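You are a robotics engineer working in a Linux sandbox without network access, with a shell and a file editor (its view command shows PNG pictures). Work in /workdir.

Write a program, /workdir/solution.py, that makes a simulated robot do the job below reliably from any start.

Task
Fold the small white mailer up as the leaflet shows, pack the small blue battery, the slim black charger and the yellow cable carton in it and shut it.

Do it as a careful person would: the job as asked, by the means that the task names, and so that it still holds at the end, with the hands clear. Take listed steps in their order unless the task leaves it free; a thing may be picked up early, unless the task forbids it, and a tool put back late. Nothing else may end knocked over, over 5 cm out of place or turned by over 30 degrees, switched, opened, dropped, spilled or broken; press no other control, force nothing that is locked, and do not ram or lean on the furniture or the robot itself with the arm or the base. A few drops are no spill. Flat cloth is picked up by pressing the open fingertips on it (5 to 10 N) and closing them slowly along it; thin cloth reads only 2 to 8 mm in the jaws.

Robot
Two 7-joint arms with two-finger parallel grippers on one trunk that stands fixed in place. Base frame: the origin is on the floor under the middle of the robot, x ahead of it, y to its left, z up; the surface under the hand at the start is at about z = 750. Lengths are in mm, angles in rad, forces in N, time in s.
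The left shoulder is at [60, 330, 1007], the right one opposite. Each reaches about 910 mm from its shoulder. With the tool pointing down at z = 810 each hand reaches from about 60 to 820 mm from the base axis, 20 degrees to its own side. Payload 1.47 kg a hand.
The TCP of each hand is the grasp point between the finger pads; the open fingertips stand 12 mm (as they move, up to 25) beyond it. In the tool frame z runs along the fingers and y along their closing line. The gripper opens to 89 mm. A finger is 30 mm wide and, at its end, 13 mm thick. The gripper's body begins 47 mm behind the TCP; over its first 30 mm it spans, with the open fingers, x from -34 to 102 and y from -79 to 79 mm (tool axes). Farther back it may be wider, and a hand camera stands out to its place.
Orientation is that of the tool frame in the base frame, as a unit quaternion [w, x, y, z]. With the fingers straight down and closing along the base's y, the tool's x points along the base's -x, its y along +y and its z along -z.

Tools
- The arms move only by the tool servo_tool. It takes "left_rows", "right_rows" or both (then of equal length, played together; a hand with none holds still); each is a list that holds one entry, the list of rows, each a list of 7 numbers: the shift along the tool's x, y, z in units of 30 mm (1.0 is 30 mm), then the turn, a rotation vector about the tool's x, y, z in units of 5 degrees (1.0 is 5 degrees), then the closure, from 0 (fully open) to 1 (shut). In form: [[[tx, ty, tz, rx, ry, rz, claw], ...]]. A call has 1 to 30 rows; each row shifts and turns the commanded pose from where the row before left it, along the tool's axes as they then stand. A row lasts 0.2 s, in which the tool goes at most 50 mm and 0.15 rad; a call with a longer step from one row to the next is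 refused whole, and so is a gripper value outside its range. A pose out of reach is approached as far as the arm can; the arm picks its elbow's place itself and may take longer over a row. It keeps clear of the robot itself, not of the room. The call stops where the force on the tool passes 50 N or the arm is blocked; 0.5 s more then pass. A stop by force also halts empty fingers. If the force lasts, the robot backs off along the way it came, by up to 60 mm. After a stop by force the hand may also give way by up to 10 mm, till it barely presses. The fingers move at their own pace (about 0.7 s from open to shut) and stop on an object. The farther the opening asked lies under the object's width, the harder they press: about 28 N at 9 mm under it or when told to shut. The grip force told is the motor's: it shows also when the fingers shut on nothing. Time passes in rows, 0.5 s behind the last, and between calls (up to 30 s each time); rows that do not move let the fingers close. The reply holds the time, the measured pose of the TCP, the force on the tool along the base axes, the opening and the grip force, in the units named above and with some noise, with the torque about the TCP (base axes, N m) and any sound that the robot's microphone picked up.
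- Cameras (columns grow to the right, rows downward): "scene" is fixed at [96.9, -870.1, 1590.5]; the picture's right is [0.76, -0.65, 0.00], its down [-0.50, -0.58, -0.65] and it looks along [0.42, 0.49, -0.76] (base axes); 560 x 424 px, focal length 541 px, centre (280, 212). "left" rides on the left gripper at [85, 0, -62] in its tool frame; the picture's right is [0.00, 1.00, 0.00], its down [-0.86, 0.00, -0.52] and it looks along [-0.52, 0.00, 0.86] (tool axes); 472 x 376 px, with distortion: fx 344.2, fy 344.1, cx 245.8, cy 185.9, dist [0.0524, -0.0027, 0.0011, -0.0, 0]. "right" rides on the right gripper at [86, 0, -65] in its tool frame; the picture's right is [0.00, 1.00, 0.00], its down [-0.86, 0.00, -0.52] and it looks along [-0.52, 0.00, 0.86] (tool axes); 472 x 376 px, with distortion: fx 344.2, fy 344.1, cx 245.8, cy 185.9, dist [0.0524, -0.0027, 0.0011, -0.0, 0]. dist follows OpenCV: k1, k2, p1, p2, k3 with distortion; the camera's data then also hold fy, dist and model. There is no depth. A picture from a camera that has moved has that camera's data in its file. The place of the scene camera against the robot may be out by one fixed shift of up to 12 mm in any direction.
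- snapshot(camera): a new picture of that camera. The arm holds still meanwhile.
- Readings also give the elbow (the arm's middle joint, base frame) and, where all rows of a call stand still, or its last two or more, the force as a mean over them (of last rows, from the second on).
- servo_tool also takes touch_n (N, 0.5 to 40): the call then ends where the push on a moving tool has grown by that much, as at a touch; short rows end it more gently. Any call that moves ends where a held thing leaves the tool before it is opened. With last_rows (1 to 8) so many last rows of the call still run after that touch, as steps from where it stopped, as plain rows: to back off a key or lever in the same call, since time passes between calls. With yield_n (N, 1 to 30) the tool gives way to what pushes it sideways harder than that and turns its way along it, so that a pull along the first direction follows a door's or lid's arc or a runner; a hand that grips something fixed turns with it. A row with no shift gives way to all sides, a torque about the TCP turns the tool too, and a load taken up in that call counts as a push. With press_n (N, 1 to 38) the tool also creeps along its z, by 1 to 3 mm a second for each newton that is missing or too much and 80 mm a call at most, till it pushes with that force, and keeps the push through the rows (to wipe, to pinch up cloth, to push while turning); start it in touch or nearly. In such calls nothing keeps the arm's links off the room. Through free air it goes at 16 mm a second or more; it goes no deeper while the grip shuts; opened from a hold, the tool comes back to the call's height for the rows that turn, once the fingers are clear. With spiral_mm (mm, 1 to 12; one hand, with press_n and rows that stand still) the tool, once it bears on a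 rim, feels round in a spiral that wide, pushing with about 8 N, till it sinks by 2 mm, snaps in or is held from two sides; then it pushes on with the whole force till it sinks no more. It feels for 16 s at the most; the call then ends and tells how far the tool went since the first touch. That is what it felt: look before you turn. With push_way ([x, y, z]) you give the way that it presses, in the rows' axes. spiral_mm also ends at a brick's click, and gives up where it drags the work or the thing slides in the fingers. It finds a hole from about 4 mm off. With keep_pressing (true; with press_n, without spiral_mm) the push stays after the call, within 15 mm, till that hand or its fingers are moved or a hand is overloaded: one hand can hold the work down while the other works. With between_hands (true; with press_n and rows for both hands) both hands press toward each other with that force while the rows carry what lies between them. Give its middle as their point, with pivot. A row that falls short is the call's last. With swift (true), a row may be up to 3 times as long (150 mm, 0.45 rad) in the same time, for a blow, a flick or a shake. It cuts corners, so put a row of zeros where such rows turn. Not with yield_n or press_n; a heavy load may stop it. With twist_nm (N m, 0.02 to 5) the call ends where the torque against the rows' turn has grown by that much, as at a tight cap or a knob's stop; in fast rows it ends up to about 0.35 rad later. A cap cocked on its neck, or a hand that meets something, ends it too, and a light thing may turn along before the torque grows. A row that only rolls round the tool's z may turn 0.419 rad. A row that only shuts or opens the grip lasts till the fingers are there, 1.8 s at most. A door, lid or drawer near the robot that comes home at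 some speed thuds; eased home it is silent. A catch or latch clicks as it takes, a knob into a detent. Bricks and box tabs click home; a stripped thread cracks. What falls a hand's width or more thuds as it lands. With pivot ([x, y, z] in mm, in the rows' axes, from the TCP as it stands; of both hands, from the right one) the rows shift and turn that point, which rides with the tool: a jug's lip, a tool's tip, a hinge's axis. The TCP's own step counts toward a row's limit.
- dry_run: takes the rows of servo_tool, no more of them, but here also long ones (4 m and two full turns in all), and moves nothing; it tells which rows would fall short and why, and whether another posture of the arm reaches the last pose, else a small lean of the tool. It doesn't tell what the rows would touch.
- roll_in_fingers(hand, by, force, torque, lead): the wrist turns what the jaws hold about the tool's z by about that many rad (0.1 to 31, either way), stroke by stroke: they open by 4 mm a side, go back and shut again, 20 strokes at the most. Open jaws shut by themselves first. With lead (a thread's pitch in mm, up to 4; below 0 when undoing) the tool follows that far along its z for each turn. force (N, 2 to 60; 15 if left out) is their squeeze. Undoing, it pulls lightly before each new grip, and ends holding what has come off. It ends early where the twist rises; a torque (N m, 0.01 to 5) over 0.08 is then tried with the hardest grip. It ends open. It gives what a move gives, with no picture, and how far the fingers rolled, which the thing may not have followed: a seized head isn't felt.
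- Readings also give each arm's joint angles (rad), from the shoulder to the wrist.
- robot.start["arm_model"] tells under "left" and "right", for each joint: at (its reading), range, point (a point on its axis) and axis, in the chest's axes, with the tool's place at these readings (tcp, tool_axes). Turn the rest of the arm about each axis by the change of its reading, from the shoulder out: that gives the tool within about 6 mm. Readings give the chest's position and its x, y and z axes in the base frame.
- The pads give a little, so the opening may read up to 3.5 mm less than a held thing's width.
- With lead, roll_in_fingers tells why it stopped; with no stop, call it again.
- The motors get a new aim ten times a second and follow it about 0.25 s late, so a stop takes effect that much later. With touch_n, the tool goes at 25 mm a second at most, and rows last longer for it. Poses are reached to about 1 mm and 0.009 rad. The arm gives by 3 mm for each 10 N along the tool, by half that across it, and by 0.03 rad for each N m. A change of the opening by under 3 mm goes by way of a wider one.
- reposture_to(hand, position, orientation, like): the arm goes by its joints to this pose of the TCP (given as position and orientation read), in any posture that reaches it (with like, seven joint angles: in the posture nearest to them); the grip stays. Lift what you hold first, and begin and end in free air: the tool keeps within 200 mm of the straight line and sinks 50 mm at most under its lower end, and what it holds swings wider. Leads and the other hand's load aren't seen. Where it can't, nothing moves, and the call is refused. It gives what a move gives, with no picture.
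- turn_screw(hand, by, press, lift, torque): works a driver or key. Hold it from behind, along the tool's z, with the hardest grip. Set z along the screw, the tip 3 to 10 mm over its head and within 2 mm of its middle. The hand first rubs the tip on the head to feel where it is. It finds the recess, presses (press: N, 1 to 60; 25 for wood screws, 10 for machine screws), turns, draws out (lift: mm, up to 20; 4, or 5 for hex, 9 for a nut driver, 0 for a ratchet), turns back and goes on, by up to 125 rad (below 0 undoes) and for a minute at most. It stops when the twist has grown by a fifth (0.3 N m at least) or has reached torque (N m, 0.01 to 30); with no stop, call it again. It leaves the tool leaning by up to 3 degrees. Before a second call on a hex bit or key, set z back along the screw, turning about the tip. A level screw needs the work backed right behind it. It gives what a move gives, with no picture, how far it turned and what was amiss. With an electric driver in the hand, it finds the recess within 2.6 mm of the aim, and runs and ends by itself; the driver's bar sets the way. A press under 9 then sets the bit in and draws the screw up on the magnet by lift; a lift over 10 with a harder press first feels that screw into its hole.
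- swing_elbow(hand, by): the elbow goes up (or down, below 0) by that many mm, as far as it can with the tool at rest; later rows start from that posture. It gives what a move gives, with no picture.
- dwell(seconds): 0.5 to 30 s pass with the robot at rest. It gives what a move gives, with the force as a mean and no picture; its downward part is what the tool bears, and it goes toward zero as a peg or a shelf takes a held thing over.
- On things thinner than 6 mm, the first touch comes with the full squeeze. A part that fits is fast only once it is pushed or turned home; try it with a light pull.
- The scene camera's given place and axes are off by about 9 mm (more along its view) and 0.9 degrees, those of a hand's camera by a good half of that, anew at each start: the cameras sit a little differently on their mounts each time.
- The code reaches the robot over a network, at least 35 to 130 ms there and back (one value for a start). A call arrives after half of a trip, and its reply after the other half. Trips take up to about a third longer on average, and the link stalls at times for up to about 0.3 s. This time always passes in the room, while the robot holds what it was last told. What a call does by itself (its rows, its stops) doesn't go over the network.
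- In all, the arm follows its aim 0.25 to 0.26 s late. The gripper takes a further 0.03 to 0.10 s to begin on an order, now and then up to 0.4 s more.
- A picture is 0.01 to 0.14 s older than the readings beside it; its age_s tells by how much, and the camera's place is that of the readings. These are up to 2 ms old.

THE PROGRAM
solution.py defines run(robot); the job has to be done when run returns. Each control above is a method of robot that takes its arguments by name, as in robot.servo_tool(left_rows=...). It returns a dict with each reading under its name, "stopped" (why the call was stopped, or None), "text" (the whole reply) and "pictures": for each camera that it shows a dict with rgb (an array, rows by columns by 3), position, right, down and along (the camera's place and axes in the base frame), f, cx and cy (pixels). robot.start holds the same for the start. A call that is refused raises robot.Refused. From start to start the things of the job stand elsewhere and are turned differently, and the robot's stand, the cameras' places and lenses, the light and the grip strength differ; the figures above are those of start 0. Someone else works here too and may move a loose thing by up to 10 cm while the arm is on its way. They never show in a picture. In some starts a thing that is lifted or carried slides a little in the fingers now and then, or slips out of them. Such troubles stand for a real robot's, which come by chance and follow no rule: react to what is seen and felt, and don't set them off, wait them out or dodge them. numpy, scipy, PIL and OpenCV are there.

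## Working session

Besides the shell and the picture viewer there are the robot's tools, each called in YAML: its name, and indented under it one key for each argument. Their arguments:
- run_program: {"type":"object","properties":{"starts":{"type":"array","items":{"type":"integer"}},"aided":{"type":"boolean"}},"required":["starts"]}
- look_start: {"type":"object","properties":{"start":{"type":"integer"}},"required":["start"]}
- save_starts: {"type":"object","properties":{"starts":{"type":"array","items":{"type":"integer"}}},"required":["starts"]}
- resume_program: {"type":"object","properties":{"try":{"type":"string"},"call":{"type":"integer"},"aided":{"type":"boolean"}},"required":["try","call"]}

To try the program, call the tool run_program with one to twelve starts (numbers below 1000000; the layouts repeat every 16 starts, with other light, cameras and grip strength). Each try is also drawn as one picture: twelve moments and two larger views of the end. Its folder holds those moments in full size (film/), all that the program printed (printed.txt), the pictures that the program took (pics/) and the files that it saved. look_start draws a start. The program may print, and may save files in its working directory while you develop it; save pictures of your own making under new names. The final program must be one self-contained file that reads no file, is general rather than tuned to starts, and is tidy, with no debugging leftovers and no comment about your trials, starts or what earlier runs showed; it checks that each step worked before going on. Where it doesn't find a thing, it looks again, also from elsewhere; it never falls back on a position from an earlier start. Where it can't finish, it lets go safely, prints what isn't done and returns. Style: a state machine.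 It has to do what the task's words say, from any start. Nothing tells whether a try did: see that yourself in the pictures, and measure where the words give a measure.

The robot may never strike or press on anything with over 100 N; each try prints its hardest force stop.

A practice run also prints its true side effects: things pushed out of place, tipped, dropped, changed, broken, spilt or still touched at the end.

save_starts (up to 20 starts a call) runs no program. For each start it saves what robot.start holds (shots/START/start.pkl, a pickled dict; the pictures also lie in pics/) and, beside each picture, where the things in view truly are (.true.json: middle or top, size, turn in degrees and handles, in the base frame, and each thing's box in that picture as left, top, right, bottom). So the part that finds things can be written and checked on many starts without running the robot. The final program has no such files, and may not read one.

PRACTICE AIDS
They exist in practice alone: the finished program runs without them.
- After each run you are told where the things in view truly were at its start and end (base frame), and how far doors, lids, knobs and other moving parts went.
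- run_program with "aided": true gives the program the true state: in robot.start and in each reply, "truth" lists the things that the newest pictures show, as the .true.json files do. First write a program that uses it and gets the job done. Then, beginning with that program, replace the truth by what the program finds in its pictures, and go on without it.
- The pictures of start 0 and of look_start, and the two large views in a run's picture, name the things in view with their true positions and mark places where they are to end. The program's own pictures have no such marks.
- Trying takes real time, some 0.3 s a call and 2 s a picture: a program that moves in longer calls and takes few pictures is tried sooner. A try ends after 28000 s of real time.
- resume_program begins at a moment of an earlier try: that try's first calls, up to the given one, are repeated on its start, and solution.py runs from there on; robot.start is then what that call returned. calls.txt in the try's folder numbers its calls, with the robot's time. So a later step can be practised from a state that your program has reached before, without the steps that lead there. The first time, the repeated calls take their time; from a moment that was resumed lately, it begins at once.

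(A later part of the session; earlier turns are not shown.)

```bash
cd /workdir; sed -n 1,470p dev/c_job.py
```

```text
# ---------------------------------------------------------------- the job

# Fingers astride the front wall: on which half, where along it and how low, the camera's azimuth,
# and how far the hand leans outwards and forwards.
Stance = namedtuple('Stance', 'side u z camera out tilt')
# How the flat blank is tackled: the hand that lifts and on which half, the azimuth that the other
# hand leans to, the lifting hand's camera azimuth and lean forwards and outwards, and its camera's
# azimuth for the pinch.
Plan = namedtuple('Plan', 'worker side azimuth lift pinch')
LIFTS = (90, 18, 0), (90, 18, 15), (270, 18, 0), (270, 6, 0), (270, 6, 15)
Hold = namedtuple('Hold', 'hand stance anchor')

SQUARE = -90.                        # the mailer's yaw with the lid away from the robot
OVER_LID = 245.
ON_FLOOR, ON_BACK_WALL = (-8., 24.), (-45., 84.)   # where the holding hand presses
FROM_BESIDE = viewing((55, -45, 30), grip(175, 0, 62), 320)


def jaws(stance, width, up=0., v=0., rows=1):
    tilt = rot(X, stance.tilt)
    point = vec(0, -CREASE, up) + tilt @ vec(stance.u, v, stance.z)
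    return mirrored(tip_at(point, tilt @ grip(stance.camera, 0, stance.out), width, rows), stance.side)


def holding(spot, azimuth, z):
    """Shut fingers that lean away from the other hand, with their lowest edge over a spot."""
    return corner((*spot, z), grip(azimuth, azimuth, 25), -Z)


def on_front_wall(lift, angle, radius):
    """Shut fingers against the outside of the front wall."""
    def wall(radius):
        return vec(np.interp(angle, (21, 90), (24, 50)), -CREASE, CARD / 2) + rot(X, -angle) @ vec(0, -radius, -CARD / 2)

    camera, forwards, outwards = lift
    R = rot(Y, outwards) @ grip(camera, 270, forwards)
    point = wall(radius) if angle > 72 else wall(WALL) + R[:, 2] * min(WALL - radius, wall(WALL)[2] - 12)
    return corner(point, R, Y)


def behind_panel(R, hinge, azimuth, back, radius, clear=0.):
    """Shut fingers against the outside of an upright panel that points from `hinge` towards `azimuth`."""
    normal = flat(azimuth + 90 * back)
    half = TIP[0] * abs(R[:, 0] @ normal) + TIP[1] * abs(R[:, 1] @ normal)
    return tip_at(vec(*hinge) + radius * flat(azimuth) + (CARD / 2 + half + clear) * normal, R)


def from_the_side(azimuth, lean=69., roll=0.):
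    """A nearly level hand with its camera up."""
    return grip(180 + azimuth + roll, azimuth, lean)


def behind_front_ear(angle, out=0., clear=0.):
    R = from_the_side(np.interp(angle, (60, 140), (20, -3)), 65, np.interp(angle, (60, 140), (0, -14)))
    hinge = 84.7 + out, -CREASE - np.interp(angle, (160, 174), (0, 2.5)), 26
    return behind_panel(R, hinge, angle, -1, np.interp(angle, (110, 160), (32, 24)), clear)


def behind_back_ear(angle, out=0., clear=0.):
    R, give = from_the_side(np.interp(angle, (30, 90), (-22, -10))), np.interp(angle, (110, 150, 174), (0, 7, 12))
    hinge = 84.7 + out, CREASE + give, np.interp(angle, (30, 90), (30, 26))
    return behind_panel(R, hinge, -angle, 1, np.interp(angle, (50, 90), (38, 33)), clear)


def behind_wing(angle, out=0., clear=0.):
    R, v = from_the_side(np.interp(angle, (30, 90), (-22, -10))), np.interp(angle, (0, 70, 110, 150, 174), (56, 50, 54, 62, 68))
    return behind_panel(R, (77.3 + out, v, 100), -angle, 1, 36, clear)


def on_lid(lid, flap, along, outside=0.):
    """A point of the lid (along < 0) or of the flap, counted from their crease."""
    return vec(0, 55, 64) + rot(X, lid) @ (LID * Z) + rot(X, lid + flap * (along > 0)) @ vec(0, outside, along)


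def descent(way):
    """Two poses on the way down to a thing: one higher than the lid, and one from which the camera sees the thing well."""
    near = drawn_back(way, 130)._replace(claw=min(way.claw, claw_for(70)))
    return moved(near, 0, 0, OVER_LID + 15 - near.p[2]), near


def gap(one, other):
    """The free space between two arms, each given by its elbow, its last two joints and its tool."""
    one, other = (np.linspace(arm[:2], arm[1:3], 6).reshape(-1, 3) for arm in (one, other))
    return np.linalg.norm(one[:, None] - other, axis=2).min() - 115


def tightness(*margins):
    return sum(max(0, 40 - margin) ** 2 for margin in margins)


def clearance(p, R, width, obstacles):
    """How far a hand keeps from some cuboids, each a frame and two corners."""
    balls = np.array([(0, side * y, z, radius) for side in (-1, 1) for y, z, radius in (
        (width / 2 + 3, 10, 12), (width / 2 + 16, -28, 13), (62, -60, 17), (62, -85, 16))]
        + [(0, 0, -85, 42), (-38, 0, -105, 22), (0, 0, -150, 48), (0, 0, -215, 48), (85, 0, -68, 21), (65, 0, -112, 18)])
    centres = p + balls[:, :3] @ R.T
    return min((np.linalg.norm(frame.local(centres) - np.clip(frame.local(centres), low, high), axis=1) - balls[:, 3]).min()
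               for frame, low, high in obstacles)


class Job:
    """The steps of the job.  Each raises Trouble if it did not work, and can then be begun again."""

    def __init__(self, robot):
        self.robot = robot
        self.hands = Hands(robot)
        self.eyes = Eyes(robot)
        self.angles = {}     # the creases as they are believed to stand
        self.edge = None     # the x of the table's front edge
        self.home = None     # the place near that edge where the mailer is worked on
        self.held = None     # the hand on the front wall
        self.loose = {}      # where the things lie that are not packed yet
        self.packed = {}     # where the others lie in the mailer
        self.fence = {}      # the y up to which the table beside a thing is sure to be free
        self.lost = False    # whether the mailer has to be searched for
        self.surveyed = False   # whether that has just been done

    # ------------------------------------------------------------ small moves

    def own(self, hand, *ways, **options):
        """Plays ways that are written for the right hand."""
        return self.hands.move(hand, *(mirrored(way, SIDE[hand]) for way in ways), **options)

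    def travel(self, ways):
        self.hands.travel({hand: [mirrored(way, SIDE[hand]) for way in path] for hand, path in ways.items()})

    def within(self, frame, way):
        """A way that is given in another frame."""
        own = self.hands.frame
        return way._replace(p=own.local(frame.world(way.p)), R=own.axes.T @ frame.axes @ way.R)

    def ease(self, hand, frame, way):
        return self.hands.arm[hand].ease(frame.world(way.p), frame.axes @ way.R)

    def land(self, hand, way, force, above=8., below=8.):
        """Comes down until the fingers touch, which they should do at `way`, and presses."""
        self.hands.move(hand, moved(way, 0, 0, above))
        if not self.hands.move(hand, moved(way, 0, 0, -below), step=2, touch_n=2.5):
            raise Trouble('there was nothing under the fingers')
        self.hands.press(hand, force)

    def withdraw(self):
        """Lets go of the mailer and takes both hands up."""
        self.release()
        hands = self.hands
        for hand in HANDS:
            if hands.tip(hand)[2] < OVER_LID - 20:
                way = hands.unloaded(hand, rows=4)
                if hands.width(hand) > 1:
                    way = way._replace(claw=claw_for(min(hands.width(hand) + 16, FULL_OPENING)))
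                hands.move(hand, way)
                back = drawn_back(slow(way, 1), 70)
                hands.travel({hand: [back, moved(back, 0, 0, max(0., OVER_LID - back.p[2]))]})

    # ------------------------------------------------------------ looking

    def look(self, hand):
        """Finds the mailer anew near where it was.  Returns the picture, and how far it has moved in mm."""
        view, before = self.eyes.view(hand), self.hands.frame
        place, angles, share = self.eyes.fit([view], before, self.angles)
        self.hands.seen(place, angles, share, before); self.hands.keep('look', [view], frame=tuple(before), angles=self.angles, held=bool(self.held)) #D
        certain, self.surveyed = self.held or self.surveyed, False
        if share < (0.4 if certain else 0.7):
            self.lost = True
            raise Trouble('the mailer is not where it was')
        shift = before.local(place.origin)
        if self.held:   # the fingers tell the rest better than the camera does
            if abs(shift[1]) > 10 or abs(wrap(place.yaw - before.yaw)) > 8:
                raise Trouble('the mailer has slid in the fingers')
            place = Frame(*before.world(shift * X)[:2], before.yaw)
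            self.held = self.held._replace(anchor=self.held.anchor - shift * X)
        self.hands.frame, self.angles = place, angles
        return view, norm(shift) + 1.5 * abs(wrap(place.yaw - before.yaw))

    def views_from(self, poses):
        """Pictures from poses in the base frame."""
        self.hands.travel({hand: [self.within(BASE, way)] for hand, way in poses.items()})
        return [self.eyes.view(hand) for hand in poses]

    def survey(self):
        """Looks over the table from above, finds the mailer and the table's edge, and calibrates the cameras."""
        first = self.edge is None
        views = [self.eyes.view(hand, self.robot.start) for hand in HANDS] if first else []
        for count, (x, y, z, camera, lean) in enumerate(
                ((360, 130, 400, 180, 20), (480, 220, 330, 120, 0), (520, 110, 380, 180, 18), (400, 250, 400, 150, 0))):
            views += self.views_from({hand: tip_at((x, -side * y, z), grip(180 + side * (180 - camera), 0, lean), FULL_OPENING)
                                      for hand, side in SIDE.items()})
            if not count:
                continue
            near = None if first or count == 3 else self.hands.frame
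            place, angles, share = self.eyes.find_mailer(views[-4:], self.angles, near)
            if first:
                place, angles, share = self.eyes.fit(views, place, angles, calibrate=True)
                self.edge = self.eyes.table_edge(views, place.x - 80)
            self.hands.keep('survey', views, frame=tuple(place), angles=self.angles) #D
            self.hands.seen(place, angles, share, place); log('edge', self.edge, {h: np.round(m, 1).tolist() for h, m in self.eyes.mount.items()}) #D
            if share > 0.68 and self.edge:
                self.hands.frame, self.angles, self.lost, self.surveyed = place, angles, False, True
                x = max(self.edge + 70, 350.)
                self.home = self.home or Frame(x, np.clip(place.y - 20, np.interp(x, (400, 460), (-45, 25)), 90), SQUARE)
                return
            views = views[-2:]
        self.edge = None if first else self.edge
        raise Trouble('the mailer is not to be seen')

    # ------------------------------------------------------------ holding the front wall

    def pinch(self, hand, stance):
        closing = ((42, -8), (30, -7), (20, -6), (12, -4), (6, -1.5), (0, 0), (0, 0), (0, 0), (0, 0))
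        self.hands.move(hand, jaws(stance, 42, 100 - stance.z, -8), jaws(stance, 42, 76 - stance.z, -8))
        if self.hands.move(hand, jaws(stance, 42, 52 - stance.z, -8), step=5, touch_n=5):
            raise Trouble('the fingers met the top of the front wall')
        self.hands.move(hand, *(jaws(stance, width, 0, v) for width, v in closing))
        self.held = Hold(hand, stance, vec(self.hands.tip(hand)[0], -CREASE - stance.z * sind(stance.tilt), 0))
        self.angles['front'] = 90. - stance.tilt
        self.hands.say('pinched', [hand], fw=90 - stance.tilt) #D
        self.check_hold()

    def check_hold(self):
        if not 1.2 < self.hands.width(self.held.hand) < 6:
            raise Trouble('the front wall is not in the fingers')

    def follow(self):
        """Moves the mailer's frame along with the fingers that hold it."""
        frame = self.hands.frame
        x, y, _ = frame.world(self.hands.tip(self.held.hand) - self.held.anchor)
        self.hands.frame = Frame(x, y, frame.yaw)

    def release(self):
        if not self.held:
            return
        self.follow()
        (hand, stance, _), self.held = self.held, None
        up = self.hands.tip(hand)[2] - stance.z + 1
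        opening = ((8, -2), (16, -5), (28, -7), (42, -8), (42, -8))
        self.hands.move(hand, jaws(stance, 0, up, rows=2), *(jaws(stance, width, up, v) for width, v in opening),
                        jaws(stance, 42, 100 - stance.z, -8))
        self.angles['front'] = 86. if self.angles.get('left outer') else 76.
        self.hands.say('released', [hand]) #D

    def hold(self, hand, low):
        """The hand clamps the front wall, brings the mailer before the other hand and holds it down.

        A `low` hold reaches to the floor and has its camera outwards, clear of a hand over the side wall.
        """
        hands, worker = self.hands, OTHER[hand]
        stance = Stance(SIDE[hand], 50, 8.5, 0, 7, 4) if low else Stance(SIDE[hand], 40, 30, 180, 0, 5)
        inward, outward = FROM_BESIDE, viewing((50, -20, 20), grip(350, 0, 7), 320)
        if not self.held or self.held[:2] != (hand, stance):
            self.release()
            self.travel({worker: self.by_way_of_side(worker, FROM_BESIDE),
                         hand: self.by_way_of_side(hand, outward if low else inward)})
            self.look(hand)
            self.pinch(hand, stance)
        place, frame = self.home, hands.frame
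        if norm(place.origin - frame.origin) > 15 or abs(wrap(place.yaw - frame.yaw)) > 6:
            way = hands.unloaded(hand, 8 * Z, rows=2)
            hands.move(hand, way, self.within(place, way), self.within(place, moved(way, 0, 0, -8)), step=30, turn=0.06)
            hands.frame = place
            self.check_hold()
        hands.press(hand, 14)
        self.follow()
        self.travel({worker: [inward]})
        hands.say('held') #D
        self.look(worker)

    def by_way_of_side(self, hand, way):
        """A path that does any large roll beside the mailer."""
        up = mirrored(self.hands.risen(hand, 150), SIDE[hand])
        camera, goal = lean_and_camera(up.R)[1], lean_and_camera(way.R)[1]
        if abs(wrap(goal - camera)) < 50:
            return [up, way]
        return [up, tip_at((160, -30, 175), grip(camera)), tip_at((170, -20, 175), grip(goal)), way]

    # ------------------------------------------------------------ front and back wall

    def carry_path(self):
        """The places on the way to the work place: the blank is turned near the table's edge, where there is room."""
        start, goal = self.hands.frame, self.home
        turn = wrap(goal.yaw - start.yaw)
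        if abs(turn) < 45:
            return [Frame(*(vec(*start) + t * vec(goal.x - start.x, goal.y - start.y, turn))) for t in (0, 0.5, 1)]
        return [start] + [Frame(max(goal.x, 400.), goal.y + math.copysign(20, turn), start.yaw + t * turn)
                          for t in np.linspace(0, 1, 2 + int(abs(turn) / 18))] + [goal]

    def plan(self):
        """Shares out the work on the flat blank so that the arms keep clear of their limits and of each other."""
        frame, options = self.hands.frame, []

        def trial(hand, side, *ways):
            tried = [self.ease(hand, frame, mirrored(way, side)) for way in ways]
            return min(ease for ease, _ in tried), [arm for _, arm in tried]

        for worker, side in itertools.product(HANDS, (-1, 1)):
            holds = {azimuth: trial(OTHER[worker], side, holding(ON_FLOOR, azimuth, 0), holding(ON_BACK_WALL, azimuth, 0))
                     for azimuth in (95, 110, 130, 150)}
            lifts = {lift: trial(worker, side, corner((22, -118, 0), grip(lift[0]), Y), on_front_wall(lift, 21, 48),
                                 on_front_wall(lift, 140, 55)) for lift in LIFTS}
            for pinch in (0, 180):
                way = jaws(Stance(1, 50, 7, pinch, 0, 0), 0)
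                pinching = trial(worker, side, way, moved(way, 0, 43, 83))
                carrying = min(self.ease(worker, place, mirrored(self.aloft(way), side))[0] for place in self.carry_path())
                for (azimuth, hold), (lift, lifting) in itertools.product(holds.items(), lifts.items()):
                    margins = (hold[0], lifting[0], pinching[0], carrying, gap(hold[1][1], pinching[1][1]),
                               min(gap(hold[1][0], arm) for arm in lifting[1]))
                    unusual = 2 * (side != SIDE[worker]) + LIFTS.index(lift) + abs(azimuth - 110) / 20
                    options.append((tightness(*margins) + 100 * unusual, Plan(worker, side, azimuth, lift, pinch)))
                    self.dbg = getattr(self, 'dbg', {}); self.dbg[options[-1]] = np.round(margins) #D
        log('plan', min(options)[1], self.dbg[min(options)]) #D
        return min(options)[1]

    @staticmethod
    def aloft(way):
        """The pinching hand's pose for carrying, tipped so that the blank does not droop."""
        return moved(turned(way, vec(0, -CREASE, 0), rot(X, 16)), 0, 0, 48)

    def over_blank(self, plan, spot, target, camera):
        """Takes one hand over the spot that it is to hold, and the other to where it sees the target best."""
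        hands, holder, frame = self.hands, OTHER[plan.worker], self.hands.frame
        hold = mirrored(holding(spot, plan.azimuth, 25), plan.side)
        above = hands.in_reach(holder, drawn_back(hold, 110))
        arms = [self.ease(holder, frame, way)[1] for way in (hold, above)]

        def cost(way):
            ease, arm = self.ease(plan.worker, frame, way)
            return tightness(ease, *(gap(arm, other) - 20 for other in arms)) + 5000 * (1 + (way.R @ GAZE)[2])

        views = [hands.in_reach(plan.worker, mirrored(viewing(target, grip(camera, *lean), 300), plan.side))
                 for lean in [(0, 0)] + [(azimuth, 20) for azimuth in range(camera + 90, camera + 271, 45)]]
        hands.travel({holder: [above], plan.worker: [min(views, key=cost)]})

    def approach_blank(self, plan, spot, target):
        """One hand presses the blank down at a spot, and the other looks whether it is still there."""
        hands, holder = self.hands, OTHER[plan.worker]
        self.over_blank(plan, spot, target, plan.lift[0])
        self.look(plan.worker)
        hands.move(holder, mirrored(holding(spot, plan.azimuth, 30), plan.side))
        self.land(holder, mirrored(holding(spot, plan.azimuth, CARD), plan.side), 30, above=14)
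        hands.say('held') #D
        if self.look(plan.worker)[1] > 12:
            raise Trouble('the blank has been moved')

    def lever(self, plan):
        """Pushes on the front wall's edge and lifts it by friction.  Returns the angle that it reached."""
        hands, worker, holder, push = self.hands, plan.worker, OTHER[plan.worker], 14.
        way = mirrored(corner((22, -CREASE - WALL - 4, 0), grip(plan.lift[0]), Y), plan.side)
        hands.move(worker, moved(way, 0, -4, 45), moved(way, 0, 0, 18), moved(way, 0, 0, 5), slow(moved(way, 0, 0, -0.6), 2))
        for _ in range(8):
            height = hands.tip(worker)[2]
            lift = 0.7 if hands.force(worker)[2] > 2.5 else 0.3 - height if height > 0.5 else 0.
            hands.go({worker: [hands.aim(worker, (0, 3.5, lift), rows=2)],
                      holder: [hands.bearing(holder, vec(0, 3 - 0.4 * hands.force(worker)[1], 32))]})
            hands.say('push') #D
            if hands.mock: return 50. #D
            if -hands.force(worker)[1] > 0.7 * push:
                break
        else:
            return 0.
        start, angle = hands.tip(worker), 0.
        for count in range(14):
            out, further = rot(X, -angle) @ -Y, rot(X, -angle - min(4 + 3.5 * count, 12, 52 - angle)) @ -Y
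            shift = (WALL - push / 1.6) * (further - out) - out * np.clip((push - hands.force(worker) @ out) / 2, -3, 4)
            hands.move(worker, hands.aim(worker, shift, rows=3))
            hands.say('up', [worker]) #D
            if hands.force(worker) @ out < push / 4:
                break
            _, forward, up = hands.tip(worker) - start
            angle = heading((WALL - forward, up))
            if angle > 48:
                break
        return angle

    def fold_front_wall(self):
        hands, plan = self.hands, self.plan()
        worker, holder = plan.worker, OTHER[plan.worker]
        self.approach_blank(plan, ON_FLOOR, (10, -70, 0))
        if self.angles.get('front', 0.) < 15:
            angle = self.lever(plan)
            self.angles['front'] = max(0., 0.585 * (angle - 14))
            hands.move(worker, hands.aim(worker, (0, -25, 12), rows=2))
            if angle < 38:
                raise Trouble('the front wall slipped off the fingers')
        path = [mirrored(on_front_wall(plan.lift, angle, np.interp(angle, (72, 130), (46, 55))), plan.side)
                for angle in np.linspace(21, 130, 14)]
        hands.move(worker, moved(path[0], 0, -12, 30), moved(path[0], 0, -12, 0))
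        hands.say('behind', fw=21) #D
        hands.move(worker, *path)
        hands.say('over', fw=130) #D
        for down in (12, 6, 5, 5):
            hands.move(worker, hands.aim(worker, (0, 1, -down), rows=3))
            hands.say('down', fw=146) #D
            if hands.force(worker)[2] > 19:
                break
        pressed = hands.force(worker)[2]
        hands.move(worker, slow(path[-1], 2), path[-4], path[-7], path[-9], moved(path[-9], 0, -10, 42))
        hands.move(holder, hands.unloaded(holder, 3 * Z, rows=4), drawn_back(hands.unloaded(holder, 20 * Z), 60))
        hands.say('rest', fw=80) #D
        if pressed < 5 and not hands.mock:
            raise Trouble('the front wall was not under the fingers')
        self.angles['front'] = 74.

    def take_blank(self, plan):
        stance = Stance(plan.side, 50, 7, plan.pinch, 0, 0)
        if not self.held:
            self.over_blank(plan, ON_BACK_WALL, (20, -10, 10), plan.pinch)
            self.look(plan.worker)
            self.pinch(plan.worker, stance)

    def break_back_crease(self):
        """Lifts the floor by the front wall while the back wall is held down, so that the lid will stand off the table."""
        hands, plan = self.hands, self.plan()
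        worker, holder = plan.worker, OTHER[plan.worker]
        self.take_blank(plan)
        hands.move(holder, mirrored(holding(ON_BACK_WALL, plan.azimuth, 25), plan.side))
        self.land(holder, mirrored(holding(ON_BACK_WALL, plan.azimuth, CARD), plan.side), 25)
        way = hands.aim(worker)
        arc = {angle: moved(way, 0, 2 * CREASE * (1 - cosd(angle)), 2 * CREASE * sind(angle)) for angle in range(55)}
        hands.move(worker, *(arc[angle] for angle in (5, 11, 17, 23, 29, 35, 42, 48, 54, 54)))
        hands.say('reverse') #D
        self.check_hold()
        hands.move(worker, *(arc[angle] for angle in (45, 36, 28, 20)))
        hands.go({holder: [hands.aim(holder, 20 * Z, rows=3), hands.in_reach(holder, drawn_back(hands.aim(holder, 60 * Z), 100))],
                  worker: [slow(arc[20], 3), slow(arc[0], 2)]})
        hands.say('let go', bw=19) #D
        self.angles['back'] = 19.

    def carry(self):
        """Carries the blank by its front wall to where both hands reach all of it."""
        hands = self.hands
        if not self.held:
            self.take_blank(self.plan())
        worker, path = self.held.hand, self.carry_path()
        aside = mirrored(tip_at((260, 30, 230), grip(10)), SIDE[OTHER[worker]])
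        hands.travel({OTHER[worker]: [hands.risen(OTHER[worker], 200), self.within(self.home, aside)]})
        way = hands.aim(worker)
        hands.move(worker, slow(self.aloft(way), 4))
        hands.say('lifted', [worker]) #D
        for place in path[1:]:
            hands.frame = place
            hands.move(worker, self.aloft(way), step=25, turn=0.08)
            self.check_hold()
        hands.move(worker, slow(way, 5))
        hands.say('carried', [worker]) #D
        self.release()
        self.angles['tipped'] = 15.

    def fold_back_wall(self):
        """The left hand lifts the lid by its end and folds the back wall over while the right holds the blank down."""
        hands = self.hands
        hold = holding((170, 0), 0, CARD)

        def at(angle, radius, back=0.):
            def wall(radius):
                return vec(-10, CREASE + back, CARD / 2) + rot(X, angle) @ vec(0, radius, -CARD / 2)
            R = rot(X, np.interp(angle, (22, 70), (12, 0))) @ grip(90, 0, 15)
            return corner(wall(radius) if angle > 90 else wall(217) - (217 - radius) * Z, R, -Y)

        self.travel({RIGHT: self.by_way_of_side(RIGHT, drawn_back(hold, 150)),
                     LEFT: self.by_way_of_side(LEFT, viewing((0, 40, 10), grip(10, 0, 0), 340))})
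        self.look(LEFT)
        if norm(hands.frame.origin - self.home.origin) > 35 or abs(wrap(hands.frame.yaw - SQUARE)) > 12:
            raise Trouble('the blank is not at the work place', back_to='carry the blank')
        hands.move(RIGHT, moved(hold, 0, 0, 25))
        self.land(RIGHT, hold, 28)
        self.angles['tipped'] = 0.
        if self.look(LEFT)[1] > 12:
            raise Trouble('the blank has been moved')
        if self.angles['back'] < 11:
```

```bash
cd /workdir; sed -n 471,945p dev/c_job.py
```

```text
            raise Trouble('the lid lies on the table', back_to='break the back crease')
        start = self.angles['back'] + 3
        first = at(start, 190, 22)
        self.travel({LEFT: [moved(first, 0, 0, 120)]})
        self.own(LEFT, first)
        hands.say('behind') #D
        up = [at(angle, 190) for angle in np.linspace(start, 118, 17)]
        down = [at(*point) for point in ((124, 175), (128, 150), (131, 125), (132, 100), (132, 78), (132, 55))]
        self.own(LEFT, *up)
        hands.say('118', bw=118) #D
        self.own(LEFT, *down)
        hands.say('132', bw=132) #D
        for angle in (143, 150, 156, 161, 165, 169, 173, 177):
            self.own(LEFT, slow(at(angle, 56), 3))
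            _, v, z = hands.tip(LEFT)
            hands.say('down', bw=150) #D
            if hands.force(LEFT)[2] > 27 or heading((CREASE - v + TIP[0], z - 5)) < 23:
                break
        self.own(LEFT, slow(down[-1], 2), *down[-2::-1], up[-1])
        hands.say('118', bw=118) #D
        self.own(LEFT, *(at(angle, 190) for angle in (108, 98, 88, 78, 70)), at(70, 245), tip_at((100, 70, 250), grip(110)))
        hands.move(RIGHT, hands.unloaded(RIGHT, 3 * Z, rows=4), drawn_back(hands.unloaded(RIGHT, 20 * Z), 100))
        hands.say('rest', bw=80) #D
        self.angles.update({'back': 86., 'left back ear': -15., 'right back ear': -15.})

    # ------------------------------------------------------------ ears, wings and sides

    def swing_in(self, hand, at, start=0):
        """Folds an upright panel right round against its wall, from where it springs back to square."""
        self.own(hand, at(start, clear=27), *(at(angle) for angle in (*range(start, 160, 12), 160, 165, 170, 174, 174, 174)))
        resistance = abs(self.hands.force(hand)[1])
        self.hands.say('round %.1f' % resistance) #D
        self.own(hand, *(at(angle) for angle in (155, 135, 115, 95, 85)), at(85, out=48))
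        self.hands.say('rest') #D
        if resistance < 1.2 and not self.hands.mock:
            raise Trouble('the fingers felt no card')

    def fold_ears(self, hand):
        self.hold(OTHER[hand], low=hand == LEFT)
        for name, at in (('front', behind_front_ear), ('back', behind_back_ear)):
            if self.angles.get(f'{hand} {name} ear', 0.) < 60:
                start = at(0, 34, 30)
                above = [tip_at((165, -30, 110), start.R)] if self.hands.tip(hand)[2] > 100 else []
                self.travel({hand: above + [start]})
                self.swing_in(hand, at)
                self.angles[f'{hand} {name} ear'] = 88.
                self.hands.say('ear', [], **{hand[0] + name[0] + 'e': 88}) #D
                self.follow()
        self.angles['back'] = 65.
        self.own(hand, behind_front_ear(48, 30, 20))
        self.swing_in(hand, behind_front_ear, 48)   # the hand may have brushed it out again

    def raise_side(self, hand):
        """Tips the mailer to get a finger under the side's end, and lifts the side upright."""
        hands, holder, R = self.hands, OTHER[hand], from_the_side(-10, 56)

        def at(u, z):
            return mirrored(corner((u, -18, z), R, Z), SIDE[hand])

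        def under(angle):
            return at(*(vec(88.2, CARD / 2, 0) + np.interp(angle, (30, 80), (112, 106)) * flat(angle) + CARD / 2 * flat(angle - 90))[:2])

        down = hands.unloaded(holder, rows=4)
        up = turned(down, vec(88 * SIDE[holder], 0, -2), rot(Y, 10 * SIDE[holder]))
        hands.go({hand: [at(190, 70), at(245, 55), at(245, 30)], holder: [down, moved(up, 0, 0, 1)]})
        hands.say('aloft') #D
        hands.move(hand, at(198, 30))
        hands.go({hand: [under(angle) for angle in (17, 20, 23, 26, 29)], holder: [slow(down, 5)]})
        hands.say('lifted', **{hand[0] + 'ow': 25}) #D
        hands.move(holder, hands.bearing(holder, 14 * Z))
        self.follow()
        hands.move(hand, *(under(angle) for angle in (36, 44, 52, 60, 69, 77, 86, 94)))
        hands.say('raised', **{hand[0] + 'ow': 88}) #D

    def roll_over(self, hand):
        """The inner finger rolls the side over the ears while the outer one catches the outer wall."""
        def at(u, z, lean, width=0., rows=1, camera=None):
            """The edge of the inner pad is at u and z."""
            R = grip(camera or np.interp(lean, (8, 24), (270, 252)), 0, lean)
            return tip_at(vec(u, -12, z) + R[:, 1] * math.copysign(width / 2, R[0, 1]), R, width, rows)

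        self.own(hand, at(97, 99, 30, camera=175), at(99, 99, 12, camera=200), at(97, 99, 12, camera=255))
        self.hands.say('turned') #D
        self.own(hand, at(84, 99, 16), at(72, 96, 21), at(62, 89, 24), *(at(57, 83, 24, width) for width in (0, 12, 25, 38, 48, 48)))
        self.hands.say('opened', **{hand[0] + 'wt': 60}) #D
        self.own(hand, *(at(*point, 48, 2) for point in ((51, 75, 23), (48, 66.5, 19), (45, 56, 13), (43, 45, 8))))
        self.hands.say('over', **{hand[0] + 'wt': 90, hand[0] + 'iw': 30}) #D
        self.own(hand, *(at(90.5 - width, z, lean, width, 2) for width, z, lean in ((45, 33, 4), (43, 21, 0), (41, 9, 0))))
        self.hands.say('low', **{hand[0] + 'iw': 60}) #D

    def squeeze_side(self, hand):
        """Fingers astride the side shut it and bear down on it, so that its tab enters the floor's slot."""
        def at(width, z, rows=2):
            return tip_at((min(90.5 - width / 2, SIDE_WALL), -12, z), grip(270), width, rows)

        hands = self.hands
        self.own(hand, at(34, 10, 1), at(27, 10, 1), at(20, 10), at(16, 9.5))
        for _ in range(3):
            self.own(hand, at(12.5, 9), at(9.4, 8.3), at(6.3, 7.6), at(3.2, 7), at(0, 6.3, 3))
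            hands.say('squeezed', **{hand[0] + 'iw': 90}) #D
            squeezed = hands.width(hand)
            self.own(hand, at(3.2, 6), at(6.4, 5.5, 3), at(9.6, 5.3))
            hands.say('sq eased') #D
            if 'click' in hands.heard or hands.mock:
                break
            self.own(hand, at(12.8, 5.5), slow(at(12.8, 9), 3))
        u, v, z = hands.tip(hand)
        self.own(hand, *(tip_at((abs(u) - max(0, width - 26) / 2, v, z + up), grip(270), width)
                         for width, up in ((14, 0.5), (26, 1), (30, 2), (30, 3), (30, 32), (30, 75))))
        if not 6.5 < squeezed < 13 and not hands.mock:
            raise Trouble('the side wall was not in the fingers')

    def seat_tab(self, hand):
        """Presses on top of the side wall until its tab is right home."""
        hands, way = self.hands, tip_at((SIDE_WALL, -8, RIM), grip(270))
        self.own(hand, slow(moved(way, 0, 0, 24), 2), slow(moved(way, 0, 0, 4), 2))
        for _ in range(6):
            hands.move(hand, hands.aim(hand, -4 * Z, rows=2))
            hands.say('press') #D
            if hands.mock: break #D
            if hands.force(hand)[2] > 13:
                break
        height = hands.tip(hand)[2]
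        hands.move(hand, hands.aim(hand, 70 * Z, rows=3))
        if abs(height - RIM) > 4:
            raise Trouble('the side wall does not stand')

    def stand_back_wall(self, hand):
        """The side only rolls over a back wall that stands upright; a push on the wing stands it up."""
        R = from_the_side(-22)
        self.travel({hand: [tip_at((165, 30, 115), R)]})
        self.own(hand, *(tip_at((u, v, 105), R, rows=rows) for u, v, rows in (
            (160, 125, 1), (112, 125, 1), (112, 95, 1), (112, 75, 1), (112, 55, 2), (112, 68, 2), (112, 90, 1), (170, 90, 1))))
        self.hands.say('stood', bw=86) #D
        self.angles['back'] = 86.

    def fold_side(self, hand):
        hands = self.hands
        self.hold(OTHER[hand], low=True)
        hands.heard = ''
        if self.angles.get(f'{hand} outer'):
            self.travel({hand: self.by_way_of_side(hand, tip_at((SIDE_WALL - 6, -12, 100), grip(270), 36))})
            self.own(hand, tip_at((SIDE_WALL - 6, -12, 45), grip(270), 36, 3), tip_at((73.5, -12, 10), grip(270), 36, 3))
        else:
            if self.angles['back'] < 83 or hand == LEFT:
                self.stand_back_wall(hand)
            self.raise_side(hand)
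            self.roll_over(hand)
            self.angles.update({'front': 86., f'{hand} outer': 90., f'{hand} top': 90., f'{hand} inner': 90.})
        self.squeeze_side(hand)
        self.seat_tab(hand)
        if 'click' not in hands.heard and not hands.mock:
            raise Trouble('the tab did not click')

    def fold_wing(self, hand):
        R = from_the_side(-10)
        self.hold(OTHER[hand], low=False)
        self.travel({hand: [tip_at((170, -10, 125), R), behind_wing(0, 50, 28)]})
        self.swing_in(hand, behind_wing)
        angles = {**self.angles, f'{hand} wing': 90.}
        self.hands.say('wing', **{hand[0] + 'lw': 90}) #D
        self.travel({hand: [tip_at((150, 0, 170), R), FROM_BESIDE]})
        if self.eyes.stands_out(self.eyes.view(hand), self.hands.frame, angles, f'{hand} wing', 20.) > 0.5:
            raise Trouble('the wing still stands out')
        self.angles = angles

    # ------------------------------------------------------------ packing

    def obstacles(self, thing):
        """The mailer, the other things, and whatever may stand beyond the things on the right and at the back."""
        frame, far = self.hands.frame, 2000.
        return [(frame, (-90, -60, 0), (90, 60, RIM)), (frame, (-132, 45, 0), (132, 90, 160)), (frame, (-78, 45, 0), (78, 95, 222)),
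                (BASE, (self.edge + 455, -far, 0), (far, far, 130)), (BASE, (self.edge + 200, -far, 0), (far, self.fence[thing], 270))] \
            + [(place, (-other.width / 2, -other.length / 2, 0), (other.width / 2, other.length / 2, other.height))
               for other, place in self.loose.items() if other is not thing]

    def room(self, hand, thing, place, way):
        """The least margin of a hand that comes down to a thing."""
        obstacles, path = self.obstacles(thing), [*descent(way), way]
        margins = [clearance(place.world(way.p), place.axes @ way.R, FULL_OPENING * (1 - way.claw), obstacles) for way in path]
        if min(margins) > -10:
            margins += [self.ease(hand, place, way)[0] for way in path[::2]]
        return min(margins)

    def best_grasp(self, hand, thing, place):
        """The margin and the pose of the better grasp across a thing's width."""
        ways = [tip_at((0, 0, thing.height - 10), grip(camera, camera, 10), thing.width + 24) for camera in (90, 270)]
        return max(((self.room(hand, thing, place, way), way) for way in ways), key=lambda option: option[0])

    def park(self, *hands):
        """Takes hands to their own sides, higher than the lid."""
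        self.travel({hand: [mirrored(self.hands.risen(hand, 150), SIDE[hand]), tip_at((220, 10, OVER_LID), grip(250))] for hand in hands})

    def seek_things(self):
        """Finds the things that are not packed yet."""
        wanted = [thing for thing in (BATTERY, CHARGER, CARTON) if thing not in self.packed]
        self.park(*HANDS)
        frame, scores = self.hands.frame, {}
        for x, y, lean in ((150, 170, 0), (70, 260, 10), (190, 110, 15), (-20, 200, 20)):
            views = self.views_from({hand: tip_at((frame.x + x, frame.y - side * y, 300), grip(180 - 15 * side, 0, lean), FULL_OPENING)
                                     for hand, side in SIDE.items()})
            self.hands.keep('seek', views, frame=tuple(self.hands.frame), edge=self.edge) #D
            for thing in wanted:
                score, place = max(self.eyes.find_thing([view], thing, (self.edge + 200, view.eye[1]), 280) for view in views)
                self.hands.saw(thing, score, place) #D
                if score > scores.get(thing, 0.58):
                    scores[thing], self.loose[thing] = score, place
            if all(scores.get(thing, 0.) > 0.68 for thing in wanted):
                break
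        for thing, place in self.loose.items():
            self.fence[thing] = min(self.fence.get(thing, math.inf), place.y - 40, frame.y - 250)

    def approach(self, hand, thing, way):
        """Goes near a way that is given in a thing's frame, and finds the thing anew.  Returns the way in the mailer's frame."""
        before = self.loose[thing]
        self.hands.travel({hand: descent(self.within(before, way))})
        views = [self.eyes.view(hand)]
        score, place = self.eyes.find_thing(views, thing, before, 45)
        self.hands.saw(thing, score, place); self.hands.keep('closer', views, frame=tuple(before), thing=thing.name) #D
        place = place._replace(yaw=before.yaw + wrap(2 * (place.yaw - before.yaw)) / 2)
        if score < 0.45 or norm(place.origin - before.origin) > 20 or abs(place.yaw - before.yaw) > 20:
            raise Trouble(f'the {thing.name} is not where it was')
        self.loose[thing] = place
        return self.within(place, way)

    def drag_clear(self, hand, thing):
        """Presses on top of a thing that is too far off or hemmed in, and drags it to where it can be grasped."""
        hands, start, goals = self.hands, self.loose[thing], []
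        obstacles = self.obstacles(thing)
        for distance, azimuth in itertools.product((45, 85, 125, 165), range(60, 301, 20)):
            path = start.origin + np.linspace(0.25, 1, 4)[:, None] * distance * flat(azimuth)
            gap = min(np.linalg.norm(frame.local(path) - np.clip(frame.local(path), low, high), axis=1).min()
                      for frame, low, high in obstacles)
            goal = Frame(*path[-1, :2], start.yaw)
            margin = min(gap - thing.length / 2, 15)
            if margin > -10:
                goals.append((min(margin, self.best_grasp(hand, thing, goal)[0]) - distance / 20, goal))
        if not goals:
            raise Trouble(f'the {thing.name} is hemmed in')
        goal = max(goals)[1]
        ways = [corner((0, 0, thing.height), grip(azimuth + flip, azimuth, lean), -Z)
                for azimuth in range(0, 360, 30) for lean, flip in ((15, 0), (25, 0), (35, 180))]
        way = max(ways, key=lambda way: min(self.room(hand, thing, place, way) for place in (start, goal)))
        log('drag', thing.name, np.round(start), np.round(goal), max(goals)[0], [round(self.room(hand, thing, place, way)) for place in (start, goal)]) #D
        way = self.approach(hand, thing, way)
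        hands.move(hand, slow(drawn_back(way, 40), 4))
        self.land(hand, way, 8, above=12)
        shift = (goal.origin - self.loose[thing].origin) @ hands.frame.axes
        hands.move(hand, hands.aim(hand, shift), step=8)
        hands.say('dragged', [hand]) #D
        hands.move(hand, hands.aim(hand, 15 * Z, rows=2), *(way._replace(claw=1.) for way in descent(hands.aim(hand))[::-1]))
        self.loose[thing] = goal._replace(yaw=self.loose[thing].yaw)

    def grasps(self, hand, thing):
        return abs(self.hands.width(hand) - thing.width + 1) < 4 or self.hands.mock

    def check_grasp(self, hand, thing):
        if not self.grasps(hand, thing):
            raise Trouble(f'the {thing.name} is not in the fingers')

    def pick(self, hand, thing):
        """Takes a thing up.  Returns the grasp in the frame of the place where it lay."""
        hands = self.hands
        if self.best_grasp(hand, thing, self.loose[thing])[0] < 5:
            self.drag_clear(hand, thing)
        margin, grasp = self.best_grasp(hand, thing, self.loose[thing])
        log('grasp', thing.name, round(margin), round(heading((self.loose[thing].axes @ grasp.R)[:, 0]))) #D
        if margin < -5:
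            raise Trouble(f'there is no room to grasp the {thing.name}')
        way = self.approach(hand, thing, grasp)
        hands.move(hand, drawn_back(way, 22))
        if hands.move(hand, way, step=5, touch_n=4):
            raise Trouble(f'the fingers met the top of the {thing.name}')
        grasp = tip_at(grasp.p + grasp.R[:, 2] * tip_length(grasp.claw), grasp.R, thing.width)._replace(claw=1.)
        shut = self.within(self.loose[thing], grasp)
        hands.move(hand, slow(shut, 3), slow(shut, 2))
        hands.say('gripped', [hand]) #D
        self.check_grasp(hand, thing)
        hands.move(hand, slow(moved(shut, 0, 0, 30), 2), *(way._replace(claw=1.) for way in descent(shut)[::-1]))
        self.check_grasp(hand, thing)
        return grasp

    def put_back(self, hand, thing, grasp):
        hands, shut = self.hands, self.within(self.loose[thing], grasp)
        hands.travel({hand: [hands.risen(hand, OVER_LID), *(way._replace(claw=1.) for way in descent(shut)), drawn_back(shut, 25)]})
        hands.move(hand, shut, step=5, touch_n=3)

    def look_inside(self, hand):
        """Looks straight down into the mailer."""
        way = viewing((0, 35, 10), grip(270, 90, 20), 360)
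        self.hands.travel({hand: [way._replace(claw=self.hands.claw[hand])]})
        return [self.look(hand)[0]]

    def put(self, hand, thing, u, push):
        """Sets the held thing down in the mailer at `u`, and pushes it on to one side."""
        hands, R = self.hands, grip(270, 270, 10)

        def at(u, z, width, rows=1):
            return tip_at((u, 3, z), R, width, rows)

        def held(z):
            return at(u, z, thing.width)._replace(claw=1.)

        self.look_inside(hand)
        self.check_grasp(hand, thing)
        low = thing.height - 10 + CARD if push else CHARGER.height + CARD + 4.5   # between the others the fingers stay above them
        hands.move(hand, moved(held(OVER_LID), 0, -25, 0), held(130), held(90))
        hands.move(hand, held(low), step=5, touch_n=4)
        hands.say('down', [hand]) #D
        height = max(low, hands.tip(hand)[2])
        if height > 40:
            raise Trouble(f'something is in the way of the {thing.name}')
        ways = [at(u, height, thing.width + 8, 4), at(u, max(height, 30), thing.width + 8, 2)]
        if push and height < low + 10:
            inner, last = u - push * (thing.width / 2 + 19), push * (71 - thing.width - 13)
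            ways += [at(inner, 30, 0, 3), at(inner, 12, 0, 2), at(last, 12, 0, 6), at(last - 6 * push, 14, 0)]
        hands.move(hand, *ways, drawn_back(slow(ways[-1], 2), 90), moved(drawn_back(ways[-1], 90), 0, -10, OVER_LID - 100))

    def pack(self, thing, u, push):
        self.release()
        if thing not in self.loose:
            self.seek_things()
        hand = LEFT if self.loose.get(thing, self.home).y > self.hands.frame.y else RIGHT
        self.park(OTHER[hand])
        if thing in self.loose:   # else it may have slipped from the fingers into the mailer
            grasp = self.pick(hand, thing)
            if not push:
                u = np.clip(sum(place.x - math.copysign(other.width / 2, place.x) for other, place in self.packed.items()) / 2, -10, 10)
            try:
                self.put(hand, thing, u, push)
            except (Trouble, self.robot.Refused):
                if self.grasps(hand, thing):
                    self.put_back(hand, thing, grasp)
                raise
            del self.loose[thing]
        score, place = self.eyes.find_thing(self.look_inside(hand), thing, self.hands.frame, 70, packed=True)
        self.hands.saw(thing, score, place) #D
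        frame = self.hands.frame
        u, v, _ = frame.local(place.origin)
        if score < 0.5 or abs(v) > CREASE - thing.width / 2 + 5:
            raise Trouble(f'the {thing.name} is not to be seen in the mailer')
        self.packed[thing] = Frame(u, v, wrap(2 * (place.yaw - frame.yaw)) / 2)
        log('packed', np.round(self.packed[thing])) #D

    # ------------------------------------------------------------ the lid

    def lean_on_wall(self):
        """The right hand holds the mailer down by the top of its side wall, clear of the lid."""
        if self.hands.mock and self.angles.get('flap'): return #D
        if self.hands.force(RIGHT)[2] > 10:
            return
        if self.angles.get('lid', 0.) < 20:
            self.hold(LEFT, low=False)
        way = corner((85.5, 0, RIM), grip(175, -5, 82), -Z)
        self.travel({RIGHT: [moved(way, 50, 0, 70)]})
        self.own(RIGHT, moved(way, 30, 0, 22), moved(way, 0, 0, 10), slow(way, 2))
        self.hands.press(RIGHT, 22)
        self.hands.say('leaning') #D
        if abs(self.hands.tip(RIGHT)[2] - RIM - TIP[0]) > 5 and not self.hands.mock:
            raise Trouble('the side wall is not under the fingers')
        self.release()

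    def fold_flap(self):
        """The left hand pinches the flap from its side and rolls it over.  It first draws a leaning lid back."""
        def at(lid, flap, width=0., u=46):
            return tip_at(on_lid(lid, flap, 33) + vec(u, 1, 0), rot(X, lid + flap) @ grip(0, 0, 90), width)

        self.lean_on_wall()
        start = (self.angles['lid'], self.angles['flap']) if self.angles.get('flap') else (0, 0)
        self.travel({LEFT: [tip_at((150, -30, 170), grip(180, 0, 30)), tip_at((190, 20, 200), grip(90, 0, 45)),
                            at(0, 0, 50, 150), at(*start, 50, 150), at(*start, 50, 100)]})
        self.own(LEFT, at(*start, 50), *(at(*start, width) for width in (30, 15, 0, 0, 0)))
        self.hands.say('pinched') #D
        if not 1.2 < self.hands.width(LEFT) < 6 and not self.hands.mock:
            raise Trouble('the flap is not in the fingers')
        if start[0] > 20:
            self.own(LEFT, *(at(lid, start[1]) for lid in np.linspace(start[0], -25, 10)), at(-10, start[1]))
            self.hands.say('drawn back') #D
        self.own(LEFT, *(at(0, flap) for flap in np.arange(92, start[1], -7.7)[::-1]))
        self.hands.say('flap', tf=90) #D
        self.own(LEFT, *(at(0, flap) for flap in np.linspace(85, 48, 6)), at(0, 48, 12), at(0, 48, 24), at(0, 48, 24), at(0, 48, 24, 110))
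        self.hands.say('let go', tf=45) #D
        self.angles.update(lid=0., flap=45.)

    def shut_lid(self):
        """Open fingers astride the crease fold the flap under and steer it in behind the front wall; then they press."""
        hands = self.hands

        def astride(lid, flap, along=35):
            front, rear = on_lid(lid, flap, along, CARD / 2), on_lid(lid, flap, -34, 3.5)
            tilt, width = rot(X, max(-30., heading((rear - front)[1:]))), min(56., norm(rear - front))
            return tip_at(front + tilt @ Y * width / 2 - 6 * X, tilt @ grip(180), width, 2)

        def on_top(lid, tilt, width=0., back=34., rows=2):
            """The rear finger is on the lid."""
            return tip_at(on_lid(lid, 0, -back, CARD / 2) - rot(X, tilt) @ Y * width / 2 - 6 * X, rot(X, tilt) @ grip(180), width, rows)

        self.lean_on_wall()
        first = slow(astride(-7, 46), 1)
        self.travel({LEFT: [moved(first, 130, 0, 45), moved(first, 0, 0, 45), moved(first, 0, 0, 12)]})
        hands.say('above') #D
        self.own(LEFT, *(astride(*angles) for angles in ((0, 53), (7, 63), (12, 76), (16, 90), (20, 104), (30, 109))))
        hands.say('under', l=25, tf=110) #D
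        if hands.force(LEFT)[2] > 10 or hands.width(LEFT) > 54:
            raise Trouble('the fingers slid off the flap')
        self.angles.update(lid=45., flap=52.)   # as they spring back unless the flap gets in
        self.own(LEFT, *(astride(*angles) for angles in (
            (42, 110), (52, 110), (57, 110), (61, 110), (66, 107), (70, 103, 27), (74, 97, 20), (77, 91, 15))))
        hands.say('steered', l=72, tf=105) #D
        self.own(LEFT, on_top(77, 5, 48), on_top(77, -10, 50), on_top(77, -20, 50), *(on_top(77, -20, width, rows=1) for width in (35, 18, 0, 0)))
        hands.say('on top', l=76, tf=100) #D
        for lid in (84, 88, 92, 95, 98, 101):
            self.own(LEFT, on_top(lid, min(0, lid - 92), back=26))
            hands.say(f'lid {lid}', l=min(lid, 90), tf=90) #D
            if hands.force(LEFT)[2] > (12 if hands.tip(LEFT)[2] < RIM + 2 else 6):
                break
        height = hands.tip(LEFT)[2]
        hands.move(LEFT, hands.aim(LEFT, 12 * Z, rows=4), hands.aim(LEFT, 90 * Z, rows=3))
        hands.move(RIGHT, hands.aim(RIGHT, 25 * Z, rows=3), hands.aim(RIGHT, (60, 0, 70), rows=2))
        hands.say('free') #D
        if height > RIM + 1 and not hands.mock:
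            raise Trouble('the lid does not go down', back_to='fold the flap')
        self.travel({LEFT: [viewing((0, 0, RIM), grip(175, 0, 75), 300)], RIGHT: [tip_at((220, 0, 180), grip(175, 0, 30))]})
        shut = {**self.angles, 'back': 90., 'lid': 90., 'flap': 90.}
        hands.say('end') #D
        if self.eyes.stands_out(self.eyes.view(LEFT), hands.frame, shut, 'lid', 68.) > 0.5:
            raise Trouble('the lid has sprung open', back_to='fold the flap')


STEPS = (
    ('find the mailer', Job.survey),
    ('fold the front wall', Job.fold_front_wall),
    ('break the back crease', Job.break_back_crease),
    ('carry the blank', Job.carry),
    ('fold the back wall', Job.fold_back_wall),
    ('fold the right ears', Job.fold_ears, RIGHT),
    ('fold the left ears', Job.fold_ears, LEFT),
    ('fold the left side', Job.fold_side, LEFT),
    ('fold the right side', Job.fold_side, RIGHT),
    ('pack the charger', Job.pack, CHARGER, -17., -1),
    ('pack the cable carton', Job.pack, CARTON, 15., 1),
    ('pack the battery', Job.pack, BATTERY, 0., 0),
    ('fold the left wing', Job.fold_wing, LEFT),
    ('fold the right wing', Job.fold_wing, RIGHT),
    ('fold the flap', Job.fold_flap),
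    ('shut the lid', Job.shut_lid))
TRIES = 5


def run(robot):
    job, names = Job(robot), [step[0] for step in STEPS]
    state, failures = 0, dict.fromkeys(names, 0)
    while state < len(STEPS):
        name, step, *arguments = STEPS[state]
        log('==', name, 'cpu %.0f' % time.process_time()) #D
        if name == STOP: return #D
        try:
            if job.lost:
                job.survey()
            step(job, *arguments)
            state += 1
        except (Trouble, robot.Refused) as trouble:
            print(f'Trouble in "{name}": {trouble}')
            log('TROUBLE', trouble); job.hands.say('trouble') #D
            failures[name] += 1
            job.loose = {}
            try:
                job.withdraw()
            except (Trouble, robot.Refused):
                failures[name] = TRIES
            if failures[name] >= TRIES:
                print('Not done: ' + ', '.join(names[state:]))
                return
            state = names.index(getattr(trouble, 'back_to', None) or name)
    print('The mailer is folded, packed and shut.')
```

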